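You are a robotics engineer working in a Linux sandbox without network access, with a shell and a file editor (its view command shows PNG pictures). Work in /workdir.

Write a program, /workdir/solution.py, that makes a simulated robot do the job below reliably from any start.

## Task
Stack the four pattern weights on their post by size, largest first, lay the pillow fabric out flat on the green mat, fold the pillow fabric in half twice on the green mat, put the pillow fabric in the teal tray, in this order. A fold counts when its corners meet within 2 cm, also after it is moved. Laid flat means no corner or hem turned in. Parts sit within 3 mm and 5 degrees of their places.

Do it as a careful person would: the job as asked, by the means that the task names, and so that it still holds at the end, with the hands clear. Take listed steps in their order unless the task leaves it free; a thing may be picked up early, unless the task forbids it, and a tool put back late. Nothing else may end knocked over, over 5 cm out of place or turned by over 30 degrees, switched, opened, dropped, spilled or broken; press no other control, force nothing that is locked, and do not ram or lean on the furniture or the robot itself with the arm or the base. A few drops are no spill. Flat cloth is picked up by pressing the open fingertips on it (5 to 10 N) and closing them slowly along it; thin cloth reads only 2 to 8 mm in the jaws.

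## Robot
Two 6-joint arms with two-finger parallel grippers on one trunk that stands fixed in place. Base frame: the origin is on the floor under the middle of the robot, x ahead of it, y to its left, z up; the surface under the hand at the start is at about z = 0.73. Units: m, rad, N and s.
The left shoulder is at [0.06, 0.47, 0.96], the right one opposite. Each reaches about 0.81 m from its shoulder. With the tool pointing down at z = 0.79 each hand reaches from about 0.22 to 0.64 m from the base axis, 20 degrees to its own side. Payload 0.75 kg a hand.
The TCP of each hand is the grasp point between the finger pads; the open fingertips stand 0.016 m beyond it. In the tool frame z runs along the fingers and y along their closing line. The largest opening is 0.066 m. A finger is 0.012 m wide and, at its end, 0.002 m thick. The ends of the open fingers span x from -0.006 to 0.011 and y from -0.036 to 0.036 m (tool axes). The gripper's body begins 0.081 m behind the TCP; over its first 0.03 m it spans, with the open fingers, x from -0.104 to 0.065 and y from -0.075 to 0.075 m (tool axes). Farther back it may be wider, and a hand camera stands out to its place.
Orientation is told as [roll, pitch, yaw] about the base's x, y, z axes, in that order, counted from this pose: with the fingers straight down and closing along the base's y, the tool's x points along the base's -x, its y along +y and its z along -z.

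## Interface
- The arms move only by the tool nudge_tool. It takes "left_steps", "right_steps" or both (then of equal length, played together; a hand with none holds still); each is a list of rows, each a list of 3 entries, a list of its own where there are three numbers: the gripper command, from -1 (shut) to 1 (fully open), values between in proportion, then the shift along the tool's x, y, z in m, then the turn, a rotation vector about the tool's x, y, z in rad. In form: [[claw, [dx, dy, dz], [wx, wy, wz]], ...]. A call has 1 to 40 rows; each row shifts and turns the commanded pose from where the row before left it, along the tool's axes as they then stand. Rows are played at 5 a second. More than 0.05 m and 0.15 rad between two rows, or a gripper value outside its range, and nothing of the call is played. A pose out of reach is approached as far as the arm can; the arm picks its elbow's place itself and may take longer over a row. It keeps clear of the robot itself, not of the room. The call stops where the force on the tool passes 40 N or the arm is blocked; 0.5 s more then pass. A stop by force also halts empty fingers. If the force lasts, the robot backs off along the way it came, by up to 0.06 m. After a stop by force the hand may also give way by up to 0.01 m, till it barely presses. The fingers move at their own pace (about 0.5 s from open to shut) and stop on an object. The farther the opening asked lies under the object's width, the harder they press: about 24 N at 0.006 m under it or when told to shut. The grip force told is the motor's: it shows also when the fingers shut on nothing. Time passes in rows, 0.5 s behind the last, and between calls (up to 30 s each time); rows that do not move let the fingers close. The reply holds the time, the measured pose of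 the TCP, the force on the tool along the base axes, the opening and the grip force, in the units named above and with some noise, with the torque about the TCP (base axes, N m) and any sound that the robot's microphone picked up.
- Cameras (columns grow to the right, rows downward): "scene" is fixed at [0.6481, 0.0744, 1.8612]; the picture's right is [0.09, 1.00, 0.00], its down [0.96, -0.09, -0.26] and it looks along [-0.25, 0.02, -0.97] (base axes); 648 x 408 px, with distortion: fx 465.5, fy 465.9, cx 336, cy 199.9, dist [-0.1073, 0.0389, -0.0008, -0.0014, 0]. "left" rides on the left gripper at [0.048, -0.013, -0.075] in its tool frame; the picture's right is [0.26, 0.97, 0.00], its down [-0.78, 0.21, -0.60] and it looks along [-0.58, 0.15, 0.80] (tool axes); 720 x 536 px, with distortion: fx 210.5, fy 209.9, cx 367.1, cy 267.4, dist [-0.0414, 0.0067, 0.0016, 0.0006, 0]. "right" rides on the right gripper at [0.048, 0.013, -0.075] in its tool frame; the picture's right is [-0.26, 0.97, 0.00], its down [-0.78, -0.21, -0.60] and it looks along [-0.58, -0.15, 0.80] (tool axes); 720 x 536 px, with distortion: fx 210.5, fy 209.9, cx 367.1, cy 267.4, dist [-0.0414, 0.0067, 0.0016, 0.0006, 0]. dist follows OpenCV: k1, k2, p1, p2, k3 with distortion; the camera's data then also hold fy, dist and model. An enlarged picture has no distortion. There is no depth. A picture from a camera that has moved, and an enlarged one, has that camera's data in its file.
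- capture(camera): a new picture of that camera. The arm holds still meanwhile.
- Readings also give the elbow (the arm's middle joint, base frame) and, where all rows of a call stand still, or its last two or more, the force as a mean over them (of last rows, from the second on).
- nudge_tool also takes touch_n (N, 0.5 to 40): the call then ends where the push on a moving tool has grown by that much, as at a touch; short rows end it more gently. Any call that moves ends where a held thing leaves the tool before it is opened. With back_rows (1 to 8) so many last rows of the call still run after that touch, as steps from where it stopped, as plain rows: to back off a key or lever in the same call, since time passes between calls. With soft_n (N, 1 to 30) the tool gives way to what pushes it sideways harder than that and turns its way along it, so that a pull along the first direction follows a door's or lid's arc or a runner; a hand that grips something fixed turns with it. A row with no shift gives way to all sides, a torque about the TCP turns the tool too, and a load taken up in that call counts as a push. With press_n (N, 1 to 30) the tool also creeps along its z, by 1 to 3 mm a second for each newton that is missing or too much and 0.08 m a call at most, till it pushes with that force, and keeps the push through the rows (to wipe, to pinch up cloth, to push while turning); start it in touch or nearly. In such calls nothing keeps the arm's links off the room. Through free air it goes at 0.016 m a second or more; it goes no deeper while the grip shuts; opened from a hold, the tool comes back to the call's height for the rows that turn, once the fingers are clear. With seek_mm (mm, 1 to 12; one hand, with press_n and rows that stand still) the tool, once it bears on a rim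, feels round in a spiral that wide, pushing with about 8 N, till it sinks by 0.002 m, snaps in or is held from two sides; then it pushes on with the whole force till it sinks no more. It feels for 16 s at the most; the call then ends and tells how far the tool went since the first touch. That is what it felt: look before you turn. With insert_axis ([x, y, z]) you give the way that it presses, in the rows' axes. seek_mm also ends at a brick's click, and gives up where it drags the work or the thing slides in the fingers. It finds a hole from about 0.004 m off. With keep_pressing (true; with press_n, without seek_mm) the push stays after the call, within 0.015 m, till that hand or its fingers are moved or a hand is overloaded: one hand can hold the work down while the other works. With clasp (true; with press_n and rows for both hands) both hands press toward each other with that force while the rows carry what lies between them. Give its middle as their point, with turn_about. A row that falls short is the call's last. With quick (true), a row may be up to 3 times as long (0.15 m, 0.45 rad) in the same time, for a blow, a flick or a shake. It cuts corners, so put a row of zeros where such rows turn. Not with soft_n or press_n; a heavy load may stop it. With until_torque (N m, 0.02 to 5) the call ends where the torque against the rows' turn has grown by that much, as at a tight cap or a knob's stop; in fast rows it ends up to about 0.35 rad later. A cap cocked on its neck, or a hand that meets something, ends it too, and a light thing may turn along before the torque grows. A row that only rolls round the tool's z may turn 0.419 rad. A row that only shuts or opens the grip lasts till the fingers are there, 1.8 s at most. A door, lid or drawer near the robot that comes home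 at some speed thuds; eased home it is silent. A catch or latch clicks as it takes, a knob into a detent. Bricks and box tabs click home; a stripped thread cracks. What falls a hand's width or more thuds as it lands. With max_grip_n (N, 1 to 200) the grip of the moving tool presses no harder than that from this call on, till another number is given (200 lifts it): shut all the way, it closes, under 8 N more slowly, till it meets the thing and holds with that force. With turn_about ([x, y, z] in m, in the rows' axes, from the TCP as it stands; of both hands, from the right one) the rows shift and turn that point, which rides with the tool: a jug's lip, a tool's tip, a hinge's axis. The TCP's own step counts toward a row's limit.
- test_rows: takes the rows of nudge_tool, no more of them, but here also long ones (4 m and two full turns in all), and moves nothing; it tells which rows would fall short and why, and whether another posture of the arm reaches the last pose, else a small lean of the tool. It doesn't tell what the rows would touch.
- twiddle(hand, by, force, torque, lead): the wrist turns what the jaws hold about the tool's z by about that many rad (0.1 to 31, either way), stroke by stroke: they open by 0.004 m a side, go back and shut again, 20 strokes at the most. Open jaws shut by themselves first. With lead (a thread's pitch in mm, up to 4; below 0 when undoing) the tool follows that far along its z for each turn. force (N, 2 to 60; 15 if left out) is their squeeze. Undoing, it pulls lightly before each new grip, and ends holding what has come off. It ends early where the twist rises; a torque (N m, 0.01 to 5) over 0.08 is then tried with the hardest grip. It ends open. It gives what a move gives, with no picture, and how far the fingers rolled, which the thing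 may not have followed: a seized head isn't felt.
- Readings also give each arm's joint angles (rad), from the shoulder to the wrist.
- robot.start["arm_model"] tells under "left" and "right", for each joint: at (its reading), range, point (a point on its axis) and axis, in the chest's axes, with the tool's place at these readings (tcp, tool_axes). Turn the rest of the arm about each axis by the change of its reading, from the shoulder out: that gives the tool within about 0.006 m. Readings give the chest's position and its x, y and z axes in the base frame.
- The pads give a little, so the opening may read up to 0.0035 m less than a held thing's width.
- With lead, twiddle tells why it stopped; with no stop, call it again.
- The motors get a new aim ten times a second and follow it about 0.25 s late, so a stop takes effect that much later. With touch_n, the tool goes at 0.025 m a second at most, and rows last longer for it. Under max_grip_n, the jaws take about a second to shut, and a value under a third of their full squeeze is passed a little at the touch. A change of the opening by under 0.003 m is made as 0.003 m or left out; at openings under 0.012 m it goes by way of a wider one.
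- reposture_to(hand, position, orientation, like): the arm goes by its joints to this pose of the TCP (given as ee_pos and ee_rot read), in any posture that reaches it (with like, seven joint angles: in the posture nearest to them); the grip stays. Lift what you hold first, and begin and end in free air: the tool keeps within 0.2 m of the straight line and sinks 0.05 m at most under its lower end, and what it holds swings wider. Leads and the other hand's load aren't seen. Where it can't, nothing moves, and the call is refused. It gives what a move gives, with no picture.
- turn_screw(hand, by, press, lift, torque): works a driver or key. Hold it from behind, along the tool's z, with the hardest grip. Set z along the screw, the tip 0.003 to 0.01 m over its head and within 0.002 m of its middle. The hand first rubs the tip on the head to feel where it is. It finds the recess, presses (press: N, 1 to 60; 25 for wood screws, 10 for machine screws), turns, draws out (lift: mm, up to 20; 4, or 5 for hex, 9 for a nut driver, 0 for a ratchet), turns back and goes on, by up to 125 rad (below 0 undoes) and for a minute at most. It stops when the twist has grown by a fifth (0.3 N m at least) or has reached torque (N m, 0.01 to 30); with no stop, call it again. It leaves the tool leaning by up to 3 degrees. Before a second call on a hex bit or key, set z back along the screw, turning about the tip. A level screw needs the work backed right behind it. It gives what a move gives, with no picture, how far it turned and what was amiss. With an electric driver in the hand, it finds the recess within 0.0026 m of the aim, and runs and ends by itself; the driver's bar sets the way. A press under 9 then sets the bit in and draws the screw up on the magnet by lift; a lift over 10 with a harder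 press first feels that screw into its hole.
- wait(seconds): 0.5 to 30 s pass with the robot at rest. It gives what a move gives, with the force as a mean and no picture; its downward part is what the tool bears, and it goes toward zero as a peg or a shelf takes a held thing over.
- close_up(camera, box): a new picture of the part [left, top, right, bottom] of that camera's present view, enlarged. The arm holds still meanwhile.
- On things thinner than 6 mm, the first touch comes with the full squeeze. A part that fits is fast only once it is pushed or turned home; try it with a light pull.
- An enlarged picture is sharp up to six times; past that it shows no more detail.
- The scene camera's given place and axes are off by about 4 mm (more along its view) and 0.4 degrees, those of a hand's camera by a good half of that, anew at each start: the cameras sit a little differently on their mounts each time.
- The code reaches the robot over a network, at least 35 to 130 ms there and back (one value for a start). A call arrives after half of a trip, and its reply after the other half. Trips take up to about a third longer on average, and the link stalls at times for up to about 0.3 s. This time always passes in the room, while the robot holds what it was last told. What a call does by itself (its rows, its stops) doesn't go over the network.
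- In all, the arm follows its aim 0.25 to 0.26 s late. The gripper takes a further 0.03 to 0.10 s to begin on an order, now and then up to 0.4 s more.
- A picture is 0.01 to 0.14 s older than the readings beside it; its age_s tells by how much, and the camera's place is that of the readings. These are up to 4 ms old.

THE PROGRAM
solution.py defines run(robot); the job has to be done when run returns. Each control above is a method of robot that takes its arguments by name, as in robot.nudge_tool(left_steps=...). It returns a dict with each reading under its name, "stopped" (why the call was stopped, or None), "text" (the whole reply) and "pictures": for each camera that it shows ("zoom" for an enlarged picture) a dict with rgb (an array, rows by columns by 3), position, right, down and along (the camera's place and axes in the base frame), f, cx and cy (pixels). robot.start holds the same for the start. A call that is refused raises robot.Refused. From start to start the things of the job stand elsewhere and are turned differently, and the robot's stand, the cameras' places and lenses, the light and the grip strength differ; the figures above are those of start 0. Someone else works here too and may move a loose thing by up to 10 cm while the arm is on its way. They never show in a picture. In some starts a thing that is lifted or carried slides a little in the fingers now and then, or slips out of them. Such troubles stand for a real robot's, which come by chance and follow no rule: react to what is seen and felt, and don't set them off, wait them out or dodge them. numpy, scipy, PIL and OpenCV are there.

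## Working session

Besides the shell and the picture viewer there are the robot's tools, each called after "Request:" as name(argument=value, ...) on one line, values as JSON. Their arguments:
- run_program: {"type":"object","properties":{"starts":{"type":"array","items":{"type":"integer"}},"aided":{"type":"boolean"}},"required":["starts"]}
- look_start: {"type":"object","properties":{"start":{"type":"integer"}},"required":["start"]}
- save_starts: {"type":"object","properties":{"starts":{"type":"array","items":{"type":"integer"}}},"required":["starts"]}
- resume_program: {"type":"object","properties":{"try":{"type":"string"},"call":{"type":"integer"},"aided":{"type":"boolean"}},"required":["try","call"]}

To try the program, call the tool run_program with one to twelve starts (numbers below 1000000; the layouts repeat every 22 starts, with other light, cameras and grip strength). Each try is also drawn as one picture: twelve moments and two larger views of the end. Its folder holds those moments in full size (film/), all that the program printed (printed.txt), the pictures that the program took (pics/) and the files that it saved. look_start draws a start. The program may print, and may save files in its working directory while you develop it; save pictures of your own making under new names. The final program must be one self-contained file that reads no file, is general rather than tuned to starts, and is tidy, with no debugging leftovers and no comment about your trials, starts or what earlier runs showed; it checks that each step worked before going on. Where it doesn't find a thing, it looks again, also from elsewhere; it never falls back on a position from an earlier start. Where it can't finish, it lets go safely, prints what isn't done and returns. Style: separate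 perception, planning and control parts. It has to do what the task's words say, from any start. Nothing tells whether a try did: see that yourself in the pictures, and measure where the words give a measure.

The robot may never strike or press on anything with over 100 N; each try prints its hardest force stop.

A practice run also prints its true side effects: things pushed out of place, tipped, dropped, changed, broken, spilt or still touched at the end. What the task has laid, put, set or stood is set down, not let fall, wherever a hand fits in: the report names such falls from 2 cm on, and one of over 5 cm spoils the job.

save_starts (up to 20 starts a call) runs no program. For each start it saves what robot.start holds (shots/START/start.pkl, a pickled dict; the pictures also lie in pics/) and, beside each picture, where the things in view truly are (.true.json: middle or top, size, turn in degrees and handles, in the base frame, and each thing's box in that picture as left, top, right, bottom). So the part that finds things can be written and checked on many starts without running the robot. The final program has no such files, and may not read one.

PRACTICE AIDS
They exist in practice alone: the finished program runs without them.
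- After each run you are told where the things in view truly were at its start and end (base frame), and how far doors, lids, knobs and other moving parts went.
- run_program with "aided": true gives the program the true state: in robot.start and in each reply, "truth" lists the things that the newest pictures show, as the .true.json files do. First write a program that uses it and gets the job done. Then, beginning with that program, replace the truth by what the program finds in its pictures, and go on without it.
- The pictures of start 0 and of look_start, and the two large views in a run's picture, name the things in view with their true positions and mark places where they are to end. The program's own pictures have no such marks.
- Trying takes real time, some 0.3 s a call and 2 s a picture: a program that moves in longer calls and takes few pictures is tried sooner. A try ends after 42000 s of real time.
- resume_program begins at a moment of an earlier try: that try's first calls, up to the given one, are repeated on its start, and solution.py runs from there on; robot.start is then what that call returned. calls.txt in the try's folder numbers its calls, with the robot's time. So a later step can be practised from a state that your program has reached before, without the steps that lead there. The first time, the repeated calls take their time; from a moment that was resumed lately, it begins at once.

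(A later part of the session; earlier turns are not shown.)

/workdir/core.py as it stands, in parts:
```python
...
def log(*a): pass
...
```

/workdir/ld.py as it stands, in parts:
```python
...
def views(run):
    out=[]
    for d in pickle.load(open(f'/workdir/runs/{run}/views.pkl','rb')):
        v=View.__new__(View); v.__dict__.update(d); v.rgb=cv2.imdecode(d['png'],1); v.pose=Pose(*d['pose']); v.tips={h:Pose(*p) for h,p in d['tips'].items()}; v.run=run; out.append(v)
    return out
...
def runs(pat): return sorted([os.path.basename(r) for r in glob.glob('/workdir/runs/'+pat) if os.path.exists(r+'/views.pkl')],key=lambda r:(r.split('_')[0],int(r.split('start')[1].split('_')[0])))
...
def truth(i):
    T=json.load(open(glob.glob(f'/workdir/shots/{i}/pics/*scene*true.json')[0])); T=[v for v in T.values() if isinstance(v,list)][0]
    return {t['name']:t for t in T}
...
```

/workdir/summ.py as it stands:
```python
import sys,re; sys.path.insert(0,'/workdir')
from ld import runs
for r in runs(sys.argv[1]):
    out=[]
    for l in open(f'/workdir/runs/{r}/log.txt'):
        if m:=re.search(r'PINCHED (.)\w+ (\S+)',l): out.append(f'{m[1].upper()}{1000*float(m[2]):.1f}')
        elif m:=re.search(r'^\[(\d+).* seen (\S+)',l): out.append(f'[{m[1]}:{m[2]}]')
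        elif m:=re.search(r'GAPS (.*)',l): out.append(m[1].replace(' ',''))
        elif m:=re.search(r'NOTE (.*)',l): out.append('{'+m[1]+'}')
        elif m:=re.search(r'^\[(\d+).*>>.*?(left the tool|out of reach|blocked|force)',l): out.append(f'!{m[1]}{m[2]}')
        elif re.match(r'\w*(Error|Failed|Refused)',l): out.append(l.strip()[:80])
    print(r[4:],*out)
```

View /workdir/tmp/a.png

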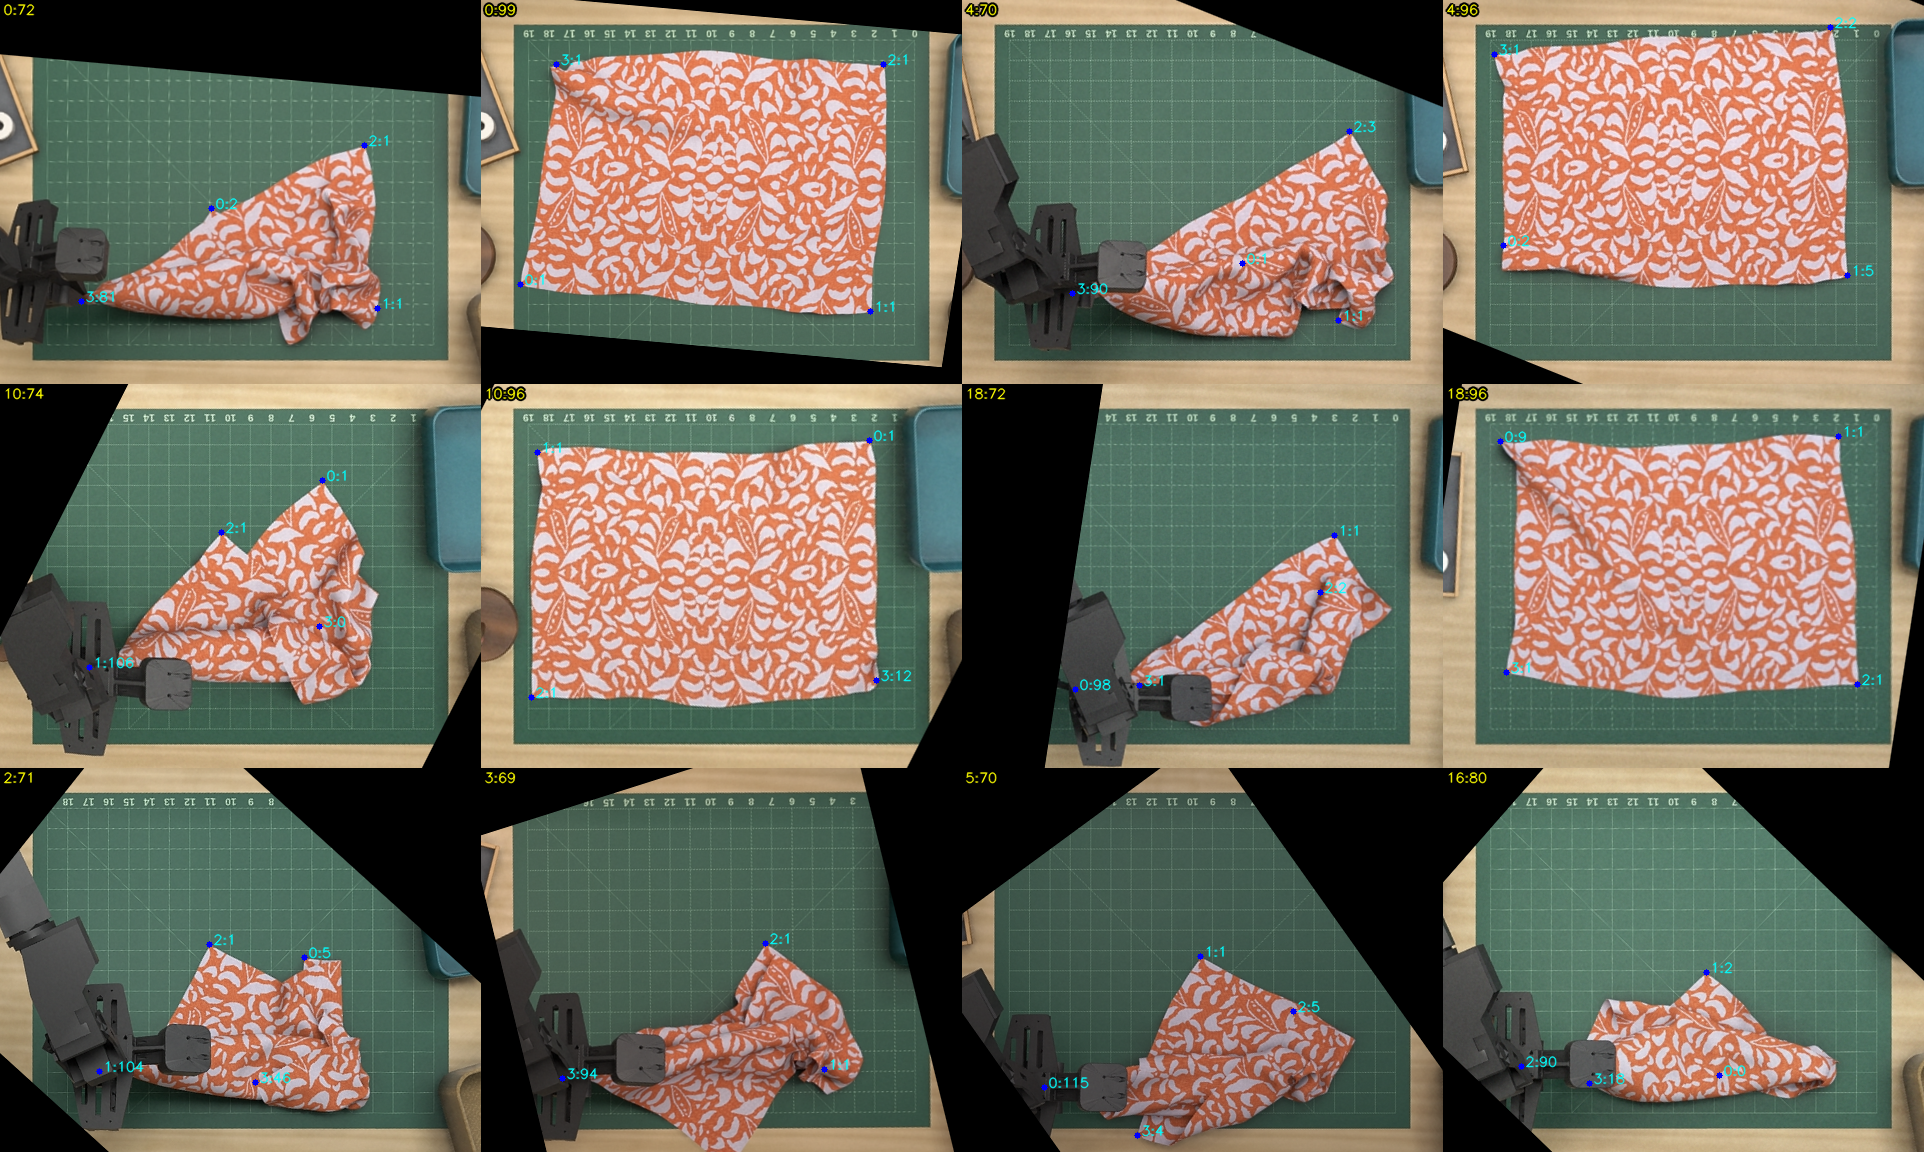

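```bash
cd /workdir && python3 pick.py 026 5 4:49-57 10:50-61 18:49-59 1:80-92
```

```text
(no output)
```

View /workdir/tmp/a.png

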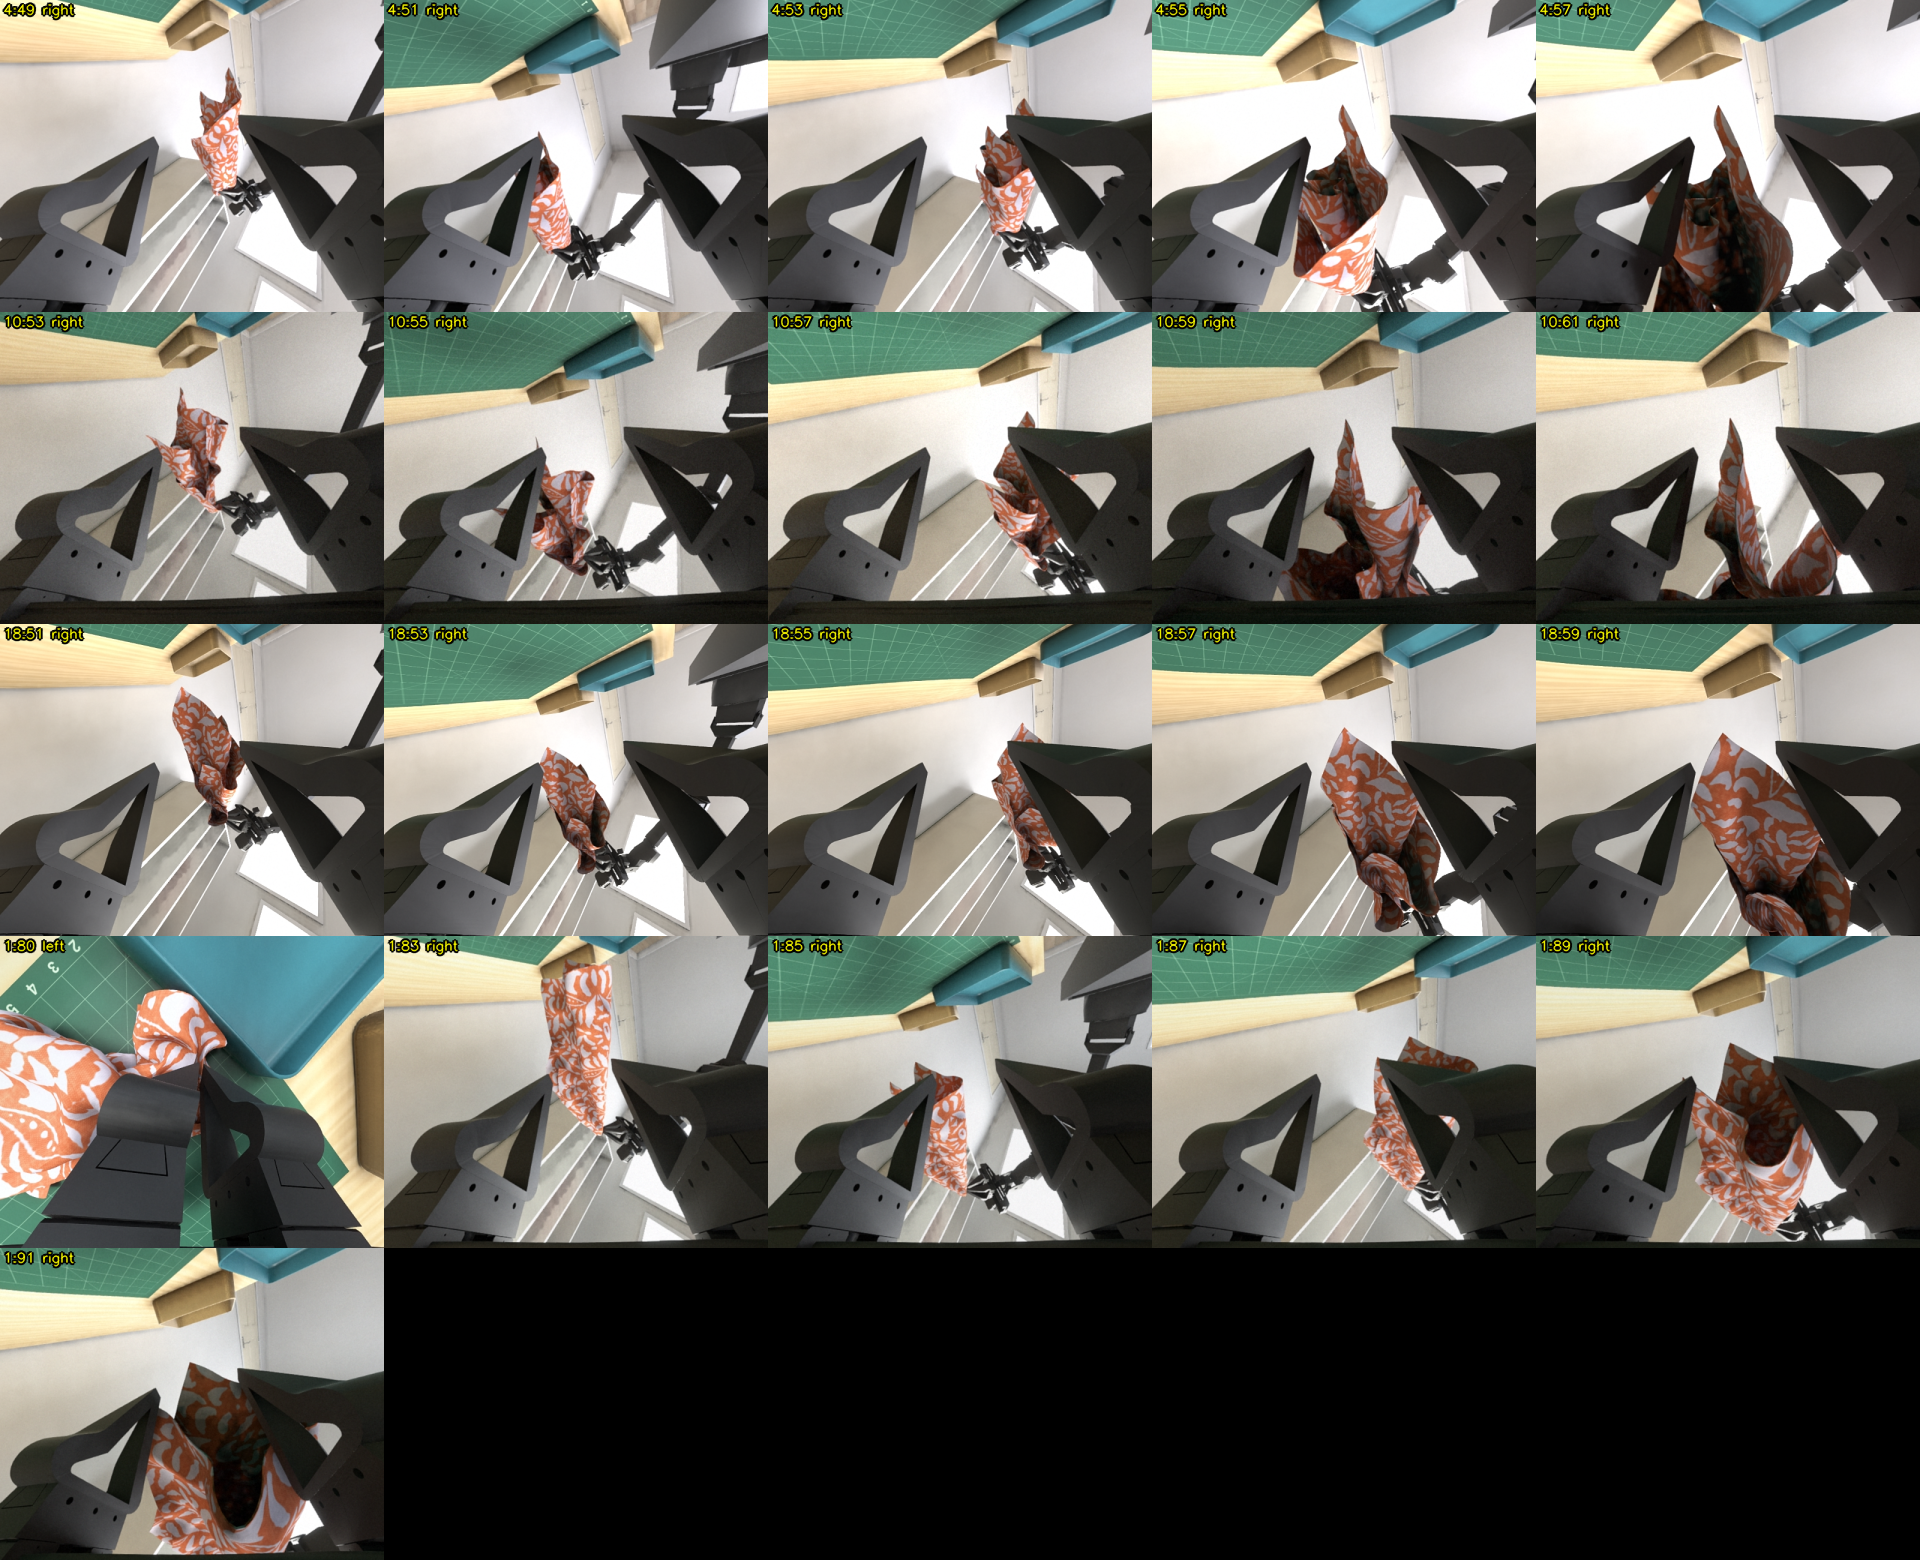

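```bash
cd /workdir && python3 pick.py 026 5 4:58-64,78-94 10:62-68,80-94 18:60-66,80-94
```

```text
(no output)
```

View /workdir/tmp/a.png

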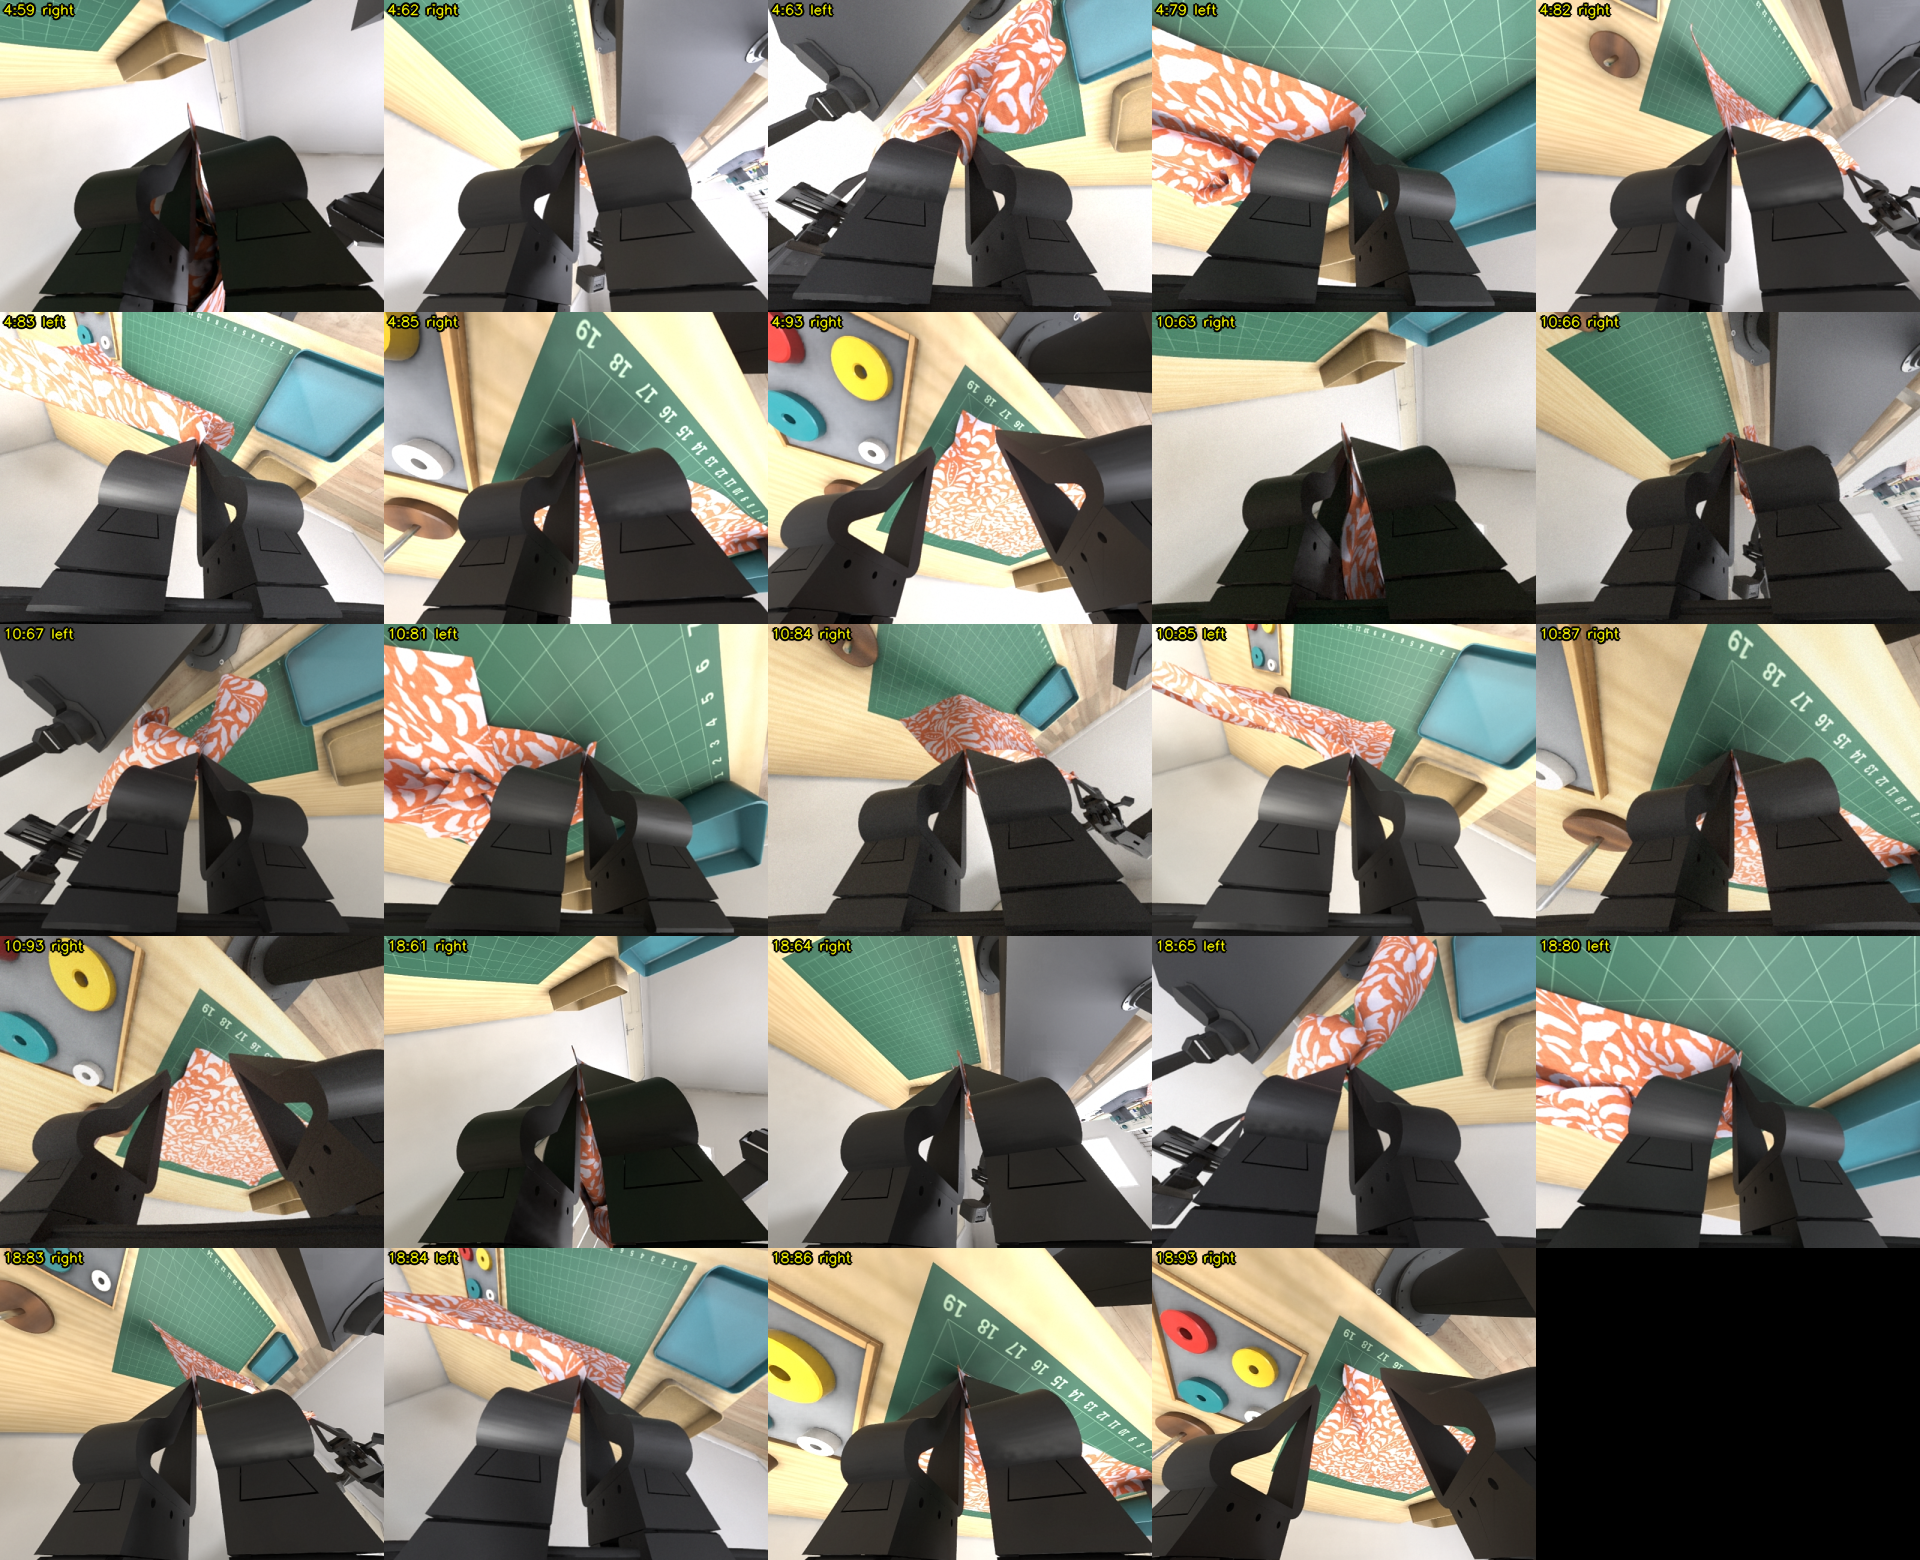

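```bash
cd /workdir && cat > tmp/shape.py <<'E'
import glob,re,numpy as np,ast
seen=set()
for f in sorted(glob.glob('runs/*/log.txt')):
    for l in open(f):
        m=re.search(r'\[(\d+) .*fabric (\[\[.*?\]\]) open ([\d.]+) top ([\d.]+)',l)
        if m and float(m[3])>0.96:
            C=np.array(ast.literal_eval(m[2])); D=1000*np.linalg.norm(C[:,None]-C[None],axis=2); g=[int(D[a,b]) for a,b in ((0,1),(1,2),(2,3),(3,0),(0,2),(1,3))]
            if min(g[0],g[2])>420 and min(g[1],g[3])>296 and tuple(g) not in seen:
                seen.add(tuple(g)); print(f.split('/')[1],m[1],g,g[4]-g[5],m[3],m[4],'near',np.argsort(C[:,0])[:2])
E
python3 tmp/shape.py | tail -50; grep -m1 fabric runs/026_start10/log.txt | cut -c1-700; python3 summ.py '024*' | cut -c1-500 | tail -8; python3 -c "
from ld import *
print(truth(0)['pillow fabric'])"
```

```text
018_start16 129 [424, 303, 424, 306, 538, 506] 32 0.97 0.745 near [2 3]
018_start16 206 [424, 305, 422, 306, 528, 516] 12 0.99 0.742 near [2 3]
018_start8 190 [436, 306, 427, 309, 543, 516] 27 0.98 0.739 near [2 3]
024_start8 208 [428, 303, 422, 311, 533, 514] 19 0.98 0.741 near [0 1]
025_start7 147 [436, 304, 431, 312, 547, 516] 31 0.99 0.74 near [2 3]
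[39 32s 59r]    fabric [[0.736, 0.513, 0.745], [0.564, 0.493, 0.739], [0.577, 0.319, 0.739], [0.778, 0.345, 0.747]] open 0.27 top 0.794 {}
start4 [40:0.0369] [173,174,203,173,251,260] {bbSS 25 -272} L3.2 [53:0.0331] {MISHAP a tip of the fabric is out of reach} [60:0.0302] [194,25,221,42,179,236] {SSbb 9 -4} L2.2 !69left the tool [74:0.0357] R2.5 {chord 0.31} [92:0.0328] L2.2 {chord 0.27} [108:0.0526] R2.5 {chord 0.34} {MISHAP the fabric does not hang out to its length} [127:0.0524] [171,114,294,28,282,185] {Sbbb 8 8} R3.2 [141:0.0243] L4.0 {chord 0.24} [158:0.0388] R2.5 {chord 0.27} [176:0.0335] L2.2 {chord 0.27} {MISHAP the fabric
start5 [40:0.0354] [173,174,202,173,251,260] {SSSS 13 -257} L2.2 !50left the tool !53left the tool [56:0.0324] {MISHAP a tip of the fabric is out of reach} [64:0.0329] [114,29,91,56,123,96] {SSbb 7 -7} L2.2 [77:0.0375] R3.6 {chord 0.22} [94:0.0326] L2.9 {chord 0.28} [109:0.0316] R3.6 {chord 0.25} {MISHAP the fabric does not hang out to its length} [128:0.028] [214,39,199,15,208,204] {bSSS 13 47} L11.5 [142:0.0286] R2.2 {chord 0.17} !150force [158:0.0491] L2.5 {chord 0.34} {l0:77 r2:69} [173:0.06
start7 [40:0.0357] [174,174,203,173,251,260] {SbSS 15 -188} L2.9 [54:0.0401] R1.7 {chord 0.24} [71:0.0402] L2.5 {chord 0.35} {l2:34 r0:8} [86:0.0657] R1.9 {chord 0.16} {l2:46 r1:26} !95left the tool [103:0.0586] [240,192,73,25,48,263] {SSbb 11 -30} R2.1 [115:0.0519] L2.9 {chord 0.21} [130:0.0323] R3.6 {chord 0.22} !138out of reach [145:0.0361] L1.1 {chord 0.34} {MISHAP the fabric does not hang out to its length} [166:0.0435] [188,176,317,54,357,158] {bbSb 29 9} R4.9 [178:0.025] !179out of reach 
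start8 [40:0.036] [173,173,202,173,251,260] {SSbS 19 -180} L3.5 [54:0.0318] R2.3 {chord 0.26} [72:0.0419] L2.8 {chord 0.36} {l2:16 r0:15} [86:0.0644] R2.1 {chord 0.33} {l2:21 r3:22} [102:0.1238] [408,229,399,295,495,463] {SSbb 10 14} {relay 1 0} R2.3 L2.1 {l1:36 r0:21 0.324} [130:0.11] [391,203,429,209,475,441] {SSbS 3 35} {relay -1 0} R8.5 L1.8 {l2:24 r3:22 0.349} [155:0.1316] [427,301,380,307,517,492] {bSSS 0 10} {relay 1 0} R2.3 L2.1 {l2:23 r3:23 0.314} [180:0.1069] [425,185,353,199,451,413] 
start10 [40:0.0337] [173,174,202,173,250,260] {bSSS 17 -239} L3.6 [53:0.0278] {MISHAP a tip of the fabric is out of reach} [60:0.0259] [76,144,169,21,182,81] {SbbS 12 -21} L2.9 [72:0.0275] R2.0 {chord 0.16} !83force [87:0.0356] L2.5 {chord 0.33} [104:0.0359] R2.1 {chord 0.29} {MISHAP the fabric does not hang out to its length} [122:0.0361] [238,31,227,111,233,227] {bSbb 14 18} L2.0 [136:0.0419] R2.9 {chord 0.27} [151:0.0349] L2.7 {chord 0.26} [166:0.0511] R4.4 {chord 0.31} {MISHAP the fabric doe
start13 [40:0.0365] [172,174,202,173,250,259] {bbSS 24 -249} L2.5 [51:0.0408] R2.0 {chord 0.27} [68:0.0447] L1.8 {chord 0.31} [86:0.0561] R2.5 {chord 0.31} {MISHAP the fabric does not hang out to its length} [105:0.0518] [26,140,326,239,126,226] {Sbbb 13 -19} R2.0 [118:0.0522] {MISHAP the fabric has slipped from the fingers} [125:0.0522] [26,143,336,250,128,237] {Sbbb 13 -19} L3.9 [139:0.0238] R2.5 {chord 0.15} !148out of reach [155:0.0335] !156out of reach L2.3 {chord 0.33} !170out of reach !17
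start16 [40:0.0359] [173,174,202,173,251,260] {SSSS 14 -246} L3.2 [54:0.0395] R2.6 {chord 0.25} [71:0.0451] L3.0 {chord 0.28} [87:0.042] R2.7 {chord 0.32} {MISHAP the fabric does not hang out to its length} [107:0.0406] [332,112,117,205,320,142] {bSbb 30 -30} R3.1 [120:0.038] L2.6 {chord 0.28} [137:0.0395] R9.3 {chord 0.25} [153:0.0343] L2.6 {chord 0.29} {MISHAP the fabric does not hang out to its length} [173:0.0394] [354,174,165,67,206,295] {Sbbb 3 -14} L2.0 [187:0.034] R2.7 {chord 0.25} [205:
start18 [40:0.0344] [173,173,202,173,251,259] {bbSS 16 -281} L3.0 [52:0.033] R3.3 {chord 0.20} [70:0.0215] L3.0 {chord 0.26} [85:0.0434] R9.2 {chord 0.29} {MISHAP the fabric does not hang out to its length} [104:0.0397] [158,68,292,83,210,236] {bbSb 0 -18} R1.9 [117:0.0294] L3.0 {chord 0.29} [134:0.0354] R2.6 {chord 0.29} [152:0.0292] L2.2 {chord 0.30} {MISHAP the fabric does not hang out to its length} [171:0.042] [128,172,273,148,226,260] {bbbS 18 21} L2.6 [183:0.0378] !190left the tool R1.5 {
{'name': 'pillow fabric', 'centre': [0.685, 0.479, 0.753], 'corners': [[0.573, 0.54, 0.739], [0.615, 0.371, 0.739], [0.809, 0.431, 0.747], [0.764, 0.585, 0.762]], 'top_z': 0.794, 'own_corners': [[0.739, 0.59, 0.745], [0.573, 0.54, 0.739], [0.615, 0.371, 0.739], [0.809, 0.431, 0.747]], 'lies_open': 0.27, 'box': [460, 266, 560, 354]}
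```

```bash
cd /workdir && cat e20.py summ.py ed.py; cat tmp/m1.py; ls runs | sed 's/_start.*//' | uniq -c | tr '\n' ' '
```

```text
STARTS=[0,1,2,3,4,5,8,7,10,13,16,18]
def TC3(): return np.array(Spy.truth['pillow fabric']['own_corners'])+KEEP['off']
def pour1(rig,table,spot,seen):
    ahead,across=spot.axes.T; skews=take_hem(rig,table,spot,seen,-1); S=HEM_SPAN
    hold_out(rig,table,spot,skews,-1,[(-0.1,S-0.005,0.14),(-0.05,S-0.005,0.37),(-0.16,S,0.345),(-0.16,S,0.315),(-0.045,S,0.235),(0.045,S,0.16)])
    look_at_fabric(rig,table); [rig.hand_view(h) for h in HANDS]
    C=TC3(); low=C[np.argsort(C[:,2])[:2]]; low=dict(zip(('right','left'),sorted(low[:,:2],key=lambda p:p[1]))); KEEP['before']=TC()
    across=unit(low['left']-low['right']); ahead=-leftward(across)
    ends={h:low[h]+0.012*ahead-SIDE[h]*0.036*across for h in HANDS}
    F={h:heading(bearing(ahead-SIDE[h]*across)+skews[h]) for h in HANDS}
    carry(rig,table,F,[{h:above(ends[h]+s*ahead,z) for h in HANDS} for s,z in ((0.075,0.1),(0.02,0.04))],0.12)
    [rig.hand_view(h) for h in HANDS]
    carry(rig,table,F,[{h:above(ends[h],0.009) for h in HANDS}],0.1)
    unpinch(rig,HANDS); return -1
def crease1(rig,table,spot,seen):
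    ahead,across=seen.box.axes.T; c=[t.place for t in seen.corners()]
    for h,m in (('right',c[0]+c[1]),('left',c[2]+c[3])):
        pose=plan_pinch(rig.arms[h],table,seen.nearest(m/2)-SIDE[h]*0.02*across,-SIDE[h]*across,0.048,0.0)[0]
        travel(rig,{h:pose},0.048); pinch(rig,h,pose)
    S=max(span_of(rig),0.395)+0.004; F={h:-SIDE[h]*spot.axes[:,1] for h in HANDS}
    carry(rig,table,F,[held_across(spot,a,S,z) for a,z in ((0,0.1),(0,0.2),(-0.16,0.19))],0.15,rest=2)
    rig.hand_view('left'); cg('hang'); KEEP['before']=TC()
    carry(rig,table,F,[held_across(spot,a,S,z) for a,z in ((-0.16,0.16),(-0.07,0.115),(0.02,0.04),(0.04,0.012))],0.12)
    rig.hand_view('left'); cg('down')
    brush_off(rig,HANDS,0.015*spot.axes[:,0],0.02); return -1
def flip1(rig,table,spot,seen): fold_lengthwise(rig,table,seen); return 1
def top_tip(h,way,k): return Tip(TC()[k],unit(np.array([-way,-SIDE[h]])),1.57)
def light_pinch(rig,table,h,tip,way,push):
    pose=plan_bite(rig.arms[h],table,tip,hem_bite(h,way))[0]; travel(rig,{h:pose},0.048)
    press_down(rig,h,raised(pose,0.002),push); rig.set_jaws({h:FABRIC_GRIP}); return pose
def repair(rig,table,way,tops,lows,push):
    for h,t,l in zip(('right','left'),tops,lows):
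        C=TC(); miss=C[l]-C[t]
        if 0.008<length(miss)<0.05:
            pose=light_pinch(rig,table,h,top_tip(h,way,t),way,push)
            rig.move({h:[raised(pose,0.025),Pose(pose.point+np.r_[miss,0.025],pose.axes)]},speed=0.1); rig.hand_view(h)
            log('NOTE',f'fix{h[0]} p{push} z',(1000*(TC3()[[t,l],2]-TABLE_Z)).round().tolist(),rig.opening(h))
            rig.move({h:Pose(pose.point+np.r_[miss,0.008],pose.axes)},speed=0.1); unpinch(rig,[h]); park(rig,[h]); look_at_fabric(rig,table); cg('rep')
def main(robot):
    rig=Rig(robot); table=Table(calibrate(rig)); v=variant(rig,STARTS); tried=[]; n=v
    while Spy.t<430:
        try:
            seen=spread_out(rig,table,tried); spot=plan_spot(table); log('NOTE FLAT',round(Spy.t)); C=TC(); o=np.argsort(C[:,0]); tops=sorted(o[:2],key=lambda k:C[k,1]); lows=sorted(o[2:],key=lambda k:C[k,1])
            n+=1; f=[pour1,crease1,pour1,crease1,flip1][n%5]; log('NOTE',f.__name__); push=[4,6,9][n%3]
            way=f(rig,table,spot,seen); park(rig); seen=look_at_fabric(rig,table); cg('F1'); log('NOTE moved',(1000*length(TC()-KEEP['before'])[lows]).round().tolist())
            repair(rig,table,way,tops,lows,push)
            if Spy.t>430: break
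            skews={}
            for h,t,l in zip(('right','left'),tops,lows):
                tip=top_tip(h,way,t); pose=light_pinch(rig,table,h,tip,way,push); skews[h]=bearing(facing_of(pose))-bearing(tip.inward)
                rig.move({h:[raised(pose,0.035),Pose(pose.point+[0,0.03*(h=='right'),0.035],pose.axes)]},speed=0.1); rig.hand_view(h)
                log('NOTE',f'open{h[0]} p{push} z',(1000*(TC3()[[t,l],2]-TABLE_Z)).round().tolist(),rig.opening(h))
            lay_out(rig,table,spot,skews,way)
        except Mishap as e:
            log('NOTE MISHAP',e); set_down(rig,table)
import sys,re; sys.path.insert(0,'/workdir')
from ld import runs
for r in runs(sys.argv[1]):
    out=[]
    for l in open(f'/workdir/runs/{r}/log.txt'):
        if m:=re.search(r'PINCHED (.)\w+ (\S+)',l): out.append(f'{m[1].upper()}{1000*float(m[2]):.1f}')
        elif m:=re.search(r'^\[(\d+).* seen (\S+)',l): out.append(f'[{m[1]}:{m[2]}]')
        elif m:=re.search(r'GAPS (.*)',l): out.append(m[1].replace(' ',''))
        elif m:=re.search(r'NOTE (.*)',l): out.append('{'+m[1]+'}')
        elif m:=re.search(r'^\[(\d+).*>>.*?(left the tool|out of reach|blocked|force)',l): out.append(f'!{m[1]}{m[2]}')
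        elif re.match(r'\w*(Error|Failed|Refused)',l): out.append(l.strip()[:80])
    print(r[4:],*out)
def sub(path,*pairs):
    path='/workdir/'+path; s=open(path).read()
    for a,b in zip(pairs[::2],pairs[1::2]):
        assert s.count(a)==1,(path,s.count(a),a); s=s.replace(a,b)
    open(path,'w').write(s)
def redef(path,name,new=''):
    """replace a top-level def/class (or a method, when name starts with 4 spaces)"""
    import re
    path='/workdir/'+path; s=open(path).read(); ind=name[:len(name)-len(name.lstrip())]; name=name.strip()
    m=re.search(rf'^{ind}(def|class) {name}\b.*?(?=^ {{0,{len(ind)}}}\S|\Z)',s,re.S|re.M); assert m,name
    new=new.strip('\n'); tail=m.group(0)[len(m.group(0).rstrip('\n')):]
    open(path,'w').write(s[:m.start()]+(new+tail if new else '')+s[m.end():])
exec(open('/workdir/tmp/mock.py').read())
rig,table,V=make(); spot=plan_spot(table); b=table.vessels['basket'].outline
seq=[sil(b.grown(-0.02).corners)]
def look(rig,table):
    if seq: return seq.pop(0)
    p=rig.goal('right').point[:2]; return sil([p,p+[0,0.34],p+[-0.31,0.24]])
S.look_at_fabric=look
S.TC3=lambda: rig.goal('left').point-np.array([[0.01,0.02,0.35]]*4)
pf=rig.follow
def follow(tracks,*a,**k):
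    if 'right' in tracks: print(len(tracks['right']),tracks['right'][-1].round(2),np.abs(np.diff(tracks['right'],axis=0)).max(0).round(2) if len(tracks['right'])>1 else '')
    return pf(tracks,*a,**k)
rig.follow=follow
park(rig); chain(rig,table,0,0); print(rig.rows/5)
      1 003       1 004       3 005       6 006       6 007       8 008       1 009       1 010       1 011       1 012       8 013      12 014      12 015      12 016      12 017      12 018       1 019       1 020       1 021       1 022       6 023      12 024      12 025      12 026 
```

```bash
cd /workdir && for r in 019 020 021 022; do python3 summ.py "$r*" | cut -c1-600; done; grep -h "NOTE\|corner " runs/019*/log.txt | cut -c1-200 | head -20; python3 - <<'E'
from ld import *
for r in runs('019*')+runs('02[012]*'):
    print(r,[(v.n,v.hand[0] if v.hand else 'z' if v.focal[0]>560 else 's') for v in views(r)])
E
python3 summ.py '025_start7' | cut -c600-1500; cat tmp/mock.py
```

```text
start8 [192:0.1346] R3.9 L2.1 [210:0.0689] [436,15,438,12,446,428] {[[0, 0, 4], [-49, 434, 5], [-38, 445, 4], [-10, 7, 1]]} L2.3 [217:0.0351] {[[0, 0, 50], [-25, 55, 57], [-135, 118, 3], [-148, -61, 1]]} [224:0.036] [56,142,161,221,179,165] {[[0, 0, 1], [-56, -5, 1], [-144, 107, 1], [-219, -36, 1]]}
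start8 [192:0.1345] !196left the tool R2.5 L2.5 [212:0.0694] [437,15,436,22,451,422] {[[0,0,3],[-22,437,2],[-27,451,6],[-17,15,1]]} !217force !219left the tool R3.5 !221left the tool {[[0,0,61],[-6,401,2],[-11,415,6],[3,-16,1]]} [229:0.0687] {[[0,0,1],[-16,431,2],[-21,445,6],[-3,11,1]]} !237left the tool L1.6 {[[0,0,1],[-14,431,5],[-22,444,6],[-3,11,1]]} [246:0.0697] {[[0,0,1],[-21,434,4],[-28,448,6],[-4,10,1]]} R2.5 {[[0,0,70],[0,383,4],[-10,401,7],[1,-27,2]]} [262:0.0698] {[[0,0,12],[1,430,4],[-9,448,7],[2,12,1]]}
start8 [192:0.1345] !196left the tool R2.5 L2.3 [211:0.069] [434,27,433,40,458,410] {[[0,0,1],[-22,434,2],[-36,457,5],[-32,24,1]]} L2.3 {[[0,0,1],[-24,427,23],[-46,444,22],[-33,24,1]]} {[[0,0,1],[-32,339,180],[-55,346,199],[-32,23,1]]} [225:0.0317] {[[0,0,1],[-36,60,49],[-45,71,7],[-34,27,1]]} [231:0.0357] {[[0,0,4],[2,8,9],[-23,-4,15],[-34,27,1]]} L3.0 {[[0,0,4],[3,9,8],[-22,-1,17],[-32,29,1]]} {[[0,0,4],[3,9,8],[-22,-1,17],[-32,29,1]]} {[[0,0,77],[-8,-14,88],[-21,-14,84],[-22,48,96]]} {[[0,0,5],[2,10,16],[-1,25,20],[51,23,5]]} {[[0,0,5],[2,10,16],[-1,24,20],[52,22,5]]}
start8 [192:0.1345] R2.3 {[[0,0,3],[-13,435,2],[-320,437,1],[-304,28,16]]} !206left the tool L2.3 {[[0,0,3],[-17,436,2],[-321,406,12],[-306,29,18]]} {{'right': np.float64(0.15778601621229074), 'left': np.float64(0.8274824238199944)}} [214:0.0869] {[[0,0,4],[-23,436,4],[-18,412,27],[-79,21,4]]} [221:0.0687] {[[0,0,5],[-35,434,3],[-29,426,9],[-20,8,16]]} {moved [[0.024, -0.003], [-0.001, 0.0]]} L2.3 {[[0,0,5],[-62,423,3],[-42,416,6],[-20,7,16]]} {[[0,0,5],[-40,74,10],[-15,61,35],[-17,7,7]]} [237:0.0347] {[[0,0,4],[-45,65,30],[-10,-5,6],[-17,7,5]]} L11.0 {[[0,0,4],[-43,65,31],[-10,-5,6],[-16,8,5]
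[210 276s 700r] NOTE [[0, 0, 4], [-49, 434, 5], [-38, 445, 4], [-10, 7, 1]]
[219 290s 741r] NOTE [[0, 0, 50], [-25, 55, 57], [-135, 118, 3], [-148, -61, 1]]
[224 301s 765r] NOTE [[0, 0, 1], [-56, -5, 1], [-144, 107, 1], [-219, -36, 1]]
019_start8 [(191, 's'), (192, 'z'), (202, 'l'), (203, 'r'), (205, 'l'), (206, 'r'), (210, 'z'), (216, 'l'), (217, 'z'), (219, 'r'), (224, 'z')]
020_start8 [(191, 's'), (192, 'z'), (207, 'l'), (208, 'r'), (212, 'z'), (216, 'r'), (218, 'r'), (223, 'r'), (229, 'z'), (235, 'l'), (236, 'l'), (240, 'l'), (246, 'z'), (252, 'r'), (254, 'r'), (257, 'r'), (262, 'z')]
021_start8 [(191, 's'), (192, 'z'), (206, 'l'), (207, 'r'), (211, 'z'), (217, 'l'), (221, 'l'), (223, 'l'), (224, 'r'), (225, 'z'), (227, 'l'), (231, 'z'), (237, 'l'), (241, 'l'), (243, 'l'), (245, 'l'), (246, 'r'), (249, 'l'), (253, 'z')]
022_start8 [(191, 's'), (192, 'z'), (196, 'r'), (199, 'r'), (205, 'l'), (209, 'l'), (212, 'l'), (213, 'r'), (214, 'z'), (216, 'l'), (217, 'r'), (221, 'z'), (225, 'l'), (229, 'l'), (231, 'l'), (233, 'l'), (237, 'z'), (241, 'l'), (245, 'l'), (247, 'l'), (249, 'l'), (250, 'r'), (253, 'l'), (257, 'z')]
0023} [185:0.0696] {rep[[8,-9,5],[-13,-18,4]]} {fixl p9 z [4.0, 1.0] 0.0025} [200:0.0689] {rep[[-11,2,2],[-2,-16,2]]} {openr p9 z [26.0, 27.0] 0.0027} {openl p9 z [16.0, 1.0] 0.004} {0.35} [225:0.0693] [409,21,417,14,420,406] {[92, 100, 105, 117] 1 20} L2.5 [237:0.043] R2.5 {0.36} [254:0.0615] {l3:324 r1:31} !260left the tool L2.1 {0.38} [270:0.0446] {l3:5 r1:309} R2.9 {0.38} [283:0.0558] {l3:315 r1:29} {MISHAP the fabric shows no corner}
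# usage: exec'd after solution.py is built; runs chain functions on a rig that obeys perfectly
import sys,os,pickle; sys.path.insert(0,'/workdir'); os.chdir('/workdir/tmp')
import solution as S
from solution import *
def make(run='024_start8',n=40):
    d=pickle.load(open(f'/workdir/runs/{run}/state.pkl','rb')); st=d['start']
    for p in st['pictures'].values(): p['rgb']=np.zeros(p['rgb'],np.uint8)
    class R:
        start=st; Refused=Exception
    rig=Rig(R); rig.__dict__.update(pickle.loads(d['states'][n])); rig.command={h:Pose(*p) for h,p in rig.command.items()}
    for h in HANDS: rig.arms[h].errors=d['errors'][h]
    rig.scene.pose=Pose(*d['scene']); KEEP.update(d['keep'])
    V=[]
    for x in pickle.load(open(f'/workdir/runs/{run}/views.pkl','rb')):
        v=View.__new__(View); v.__dict__.update(x); v.rgb=cv2.imdecode(x['png'],1); v.pose=Pose(*x['pose']); V.append(v)
    rig.angles=lambda h: rig.aim[h]; rig.anchor=lambda h: None; rig.push=lambda h: 8.; rig.rows=0
    def play(commands,jaws,jaw_rows=None,**o):
        rig.jaws.update(jaws); rig.rows+=len(next(iter(commands.values()))); return True
    rig.play=play
    plain=rig.move
    def move(paths,*a,**k):
        r=plain(paths,*a,**k)
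        for h,p in paths.items():
            p=p if isinstance(p,Pose) else p[-1]; e=length(rig.goal(h).point-p.point)
            if e>0.003: print('  miss',h,round(e,3),p.point)
        return r
    rig.move=move
    rig.hand_view=lambda h: [v for v in V if v.hand==h][3]
    rig.scene_view=lambda a=None: [v for v in V if v.hand is None][0]
    table=Table(Rectangle(*KEEP['mat'])); Spy.truth=V[3].truth; survey(rig,table)
    return rig,table,V
def sil(poly):
    top=TopView.__new__(TopView); top.step=0.001; top.origin=np.array([0.1,-0.5]); top.places=top.origin+top.step*np.moveaxis(np.mgrid[:1000,:1000],0,-1)
    m=np.zeros((1000,1000),np.uint8); cv2.fillPoly(m,[np.int32((np.array(poly)-top.origin)[:,::-1]*1000)],1); return Silhouette(top,m>0)
```

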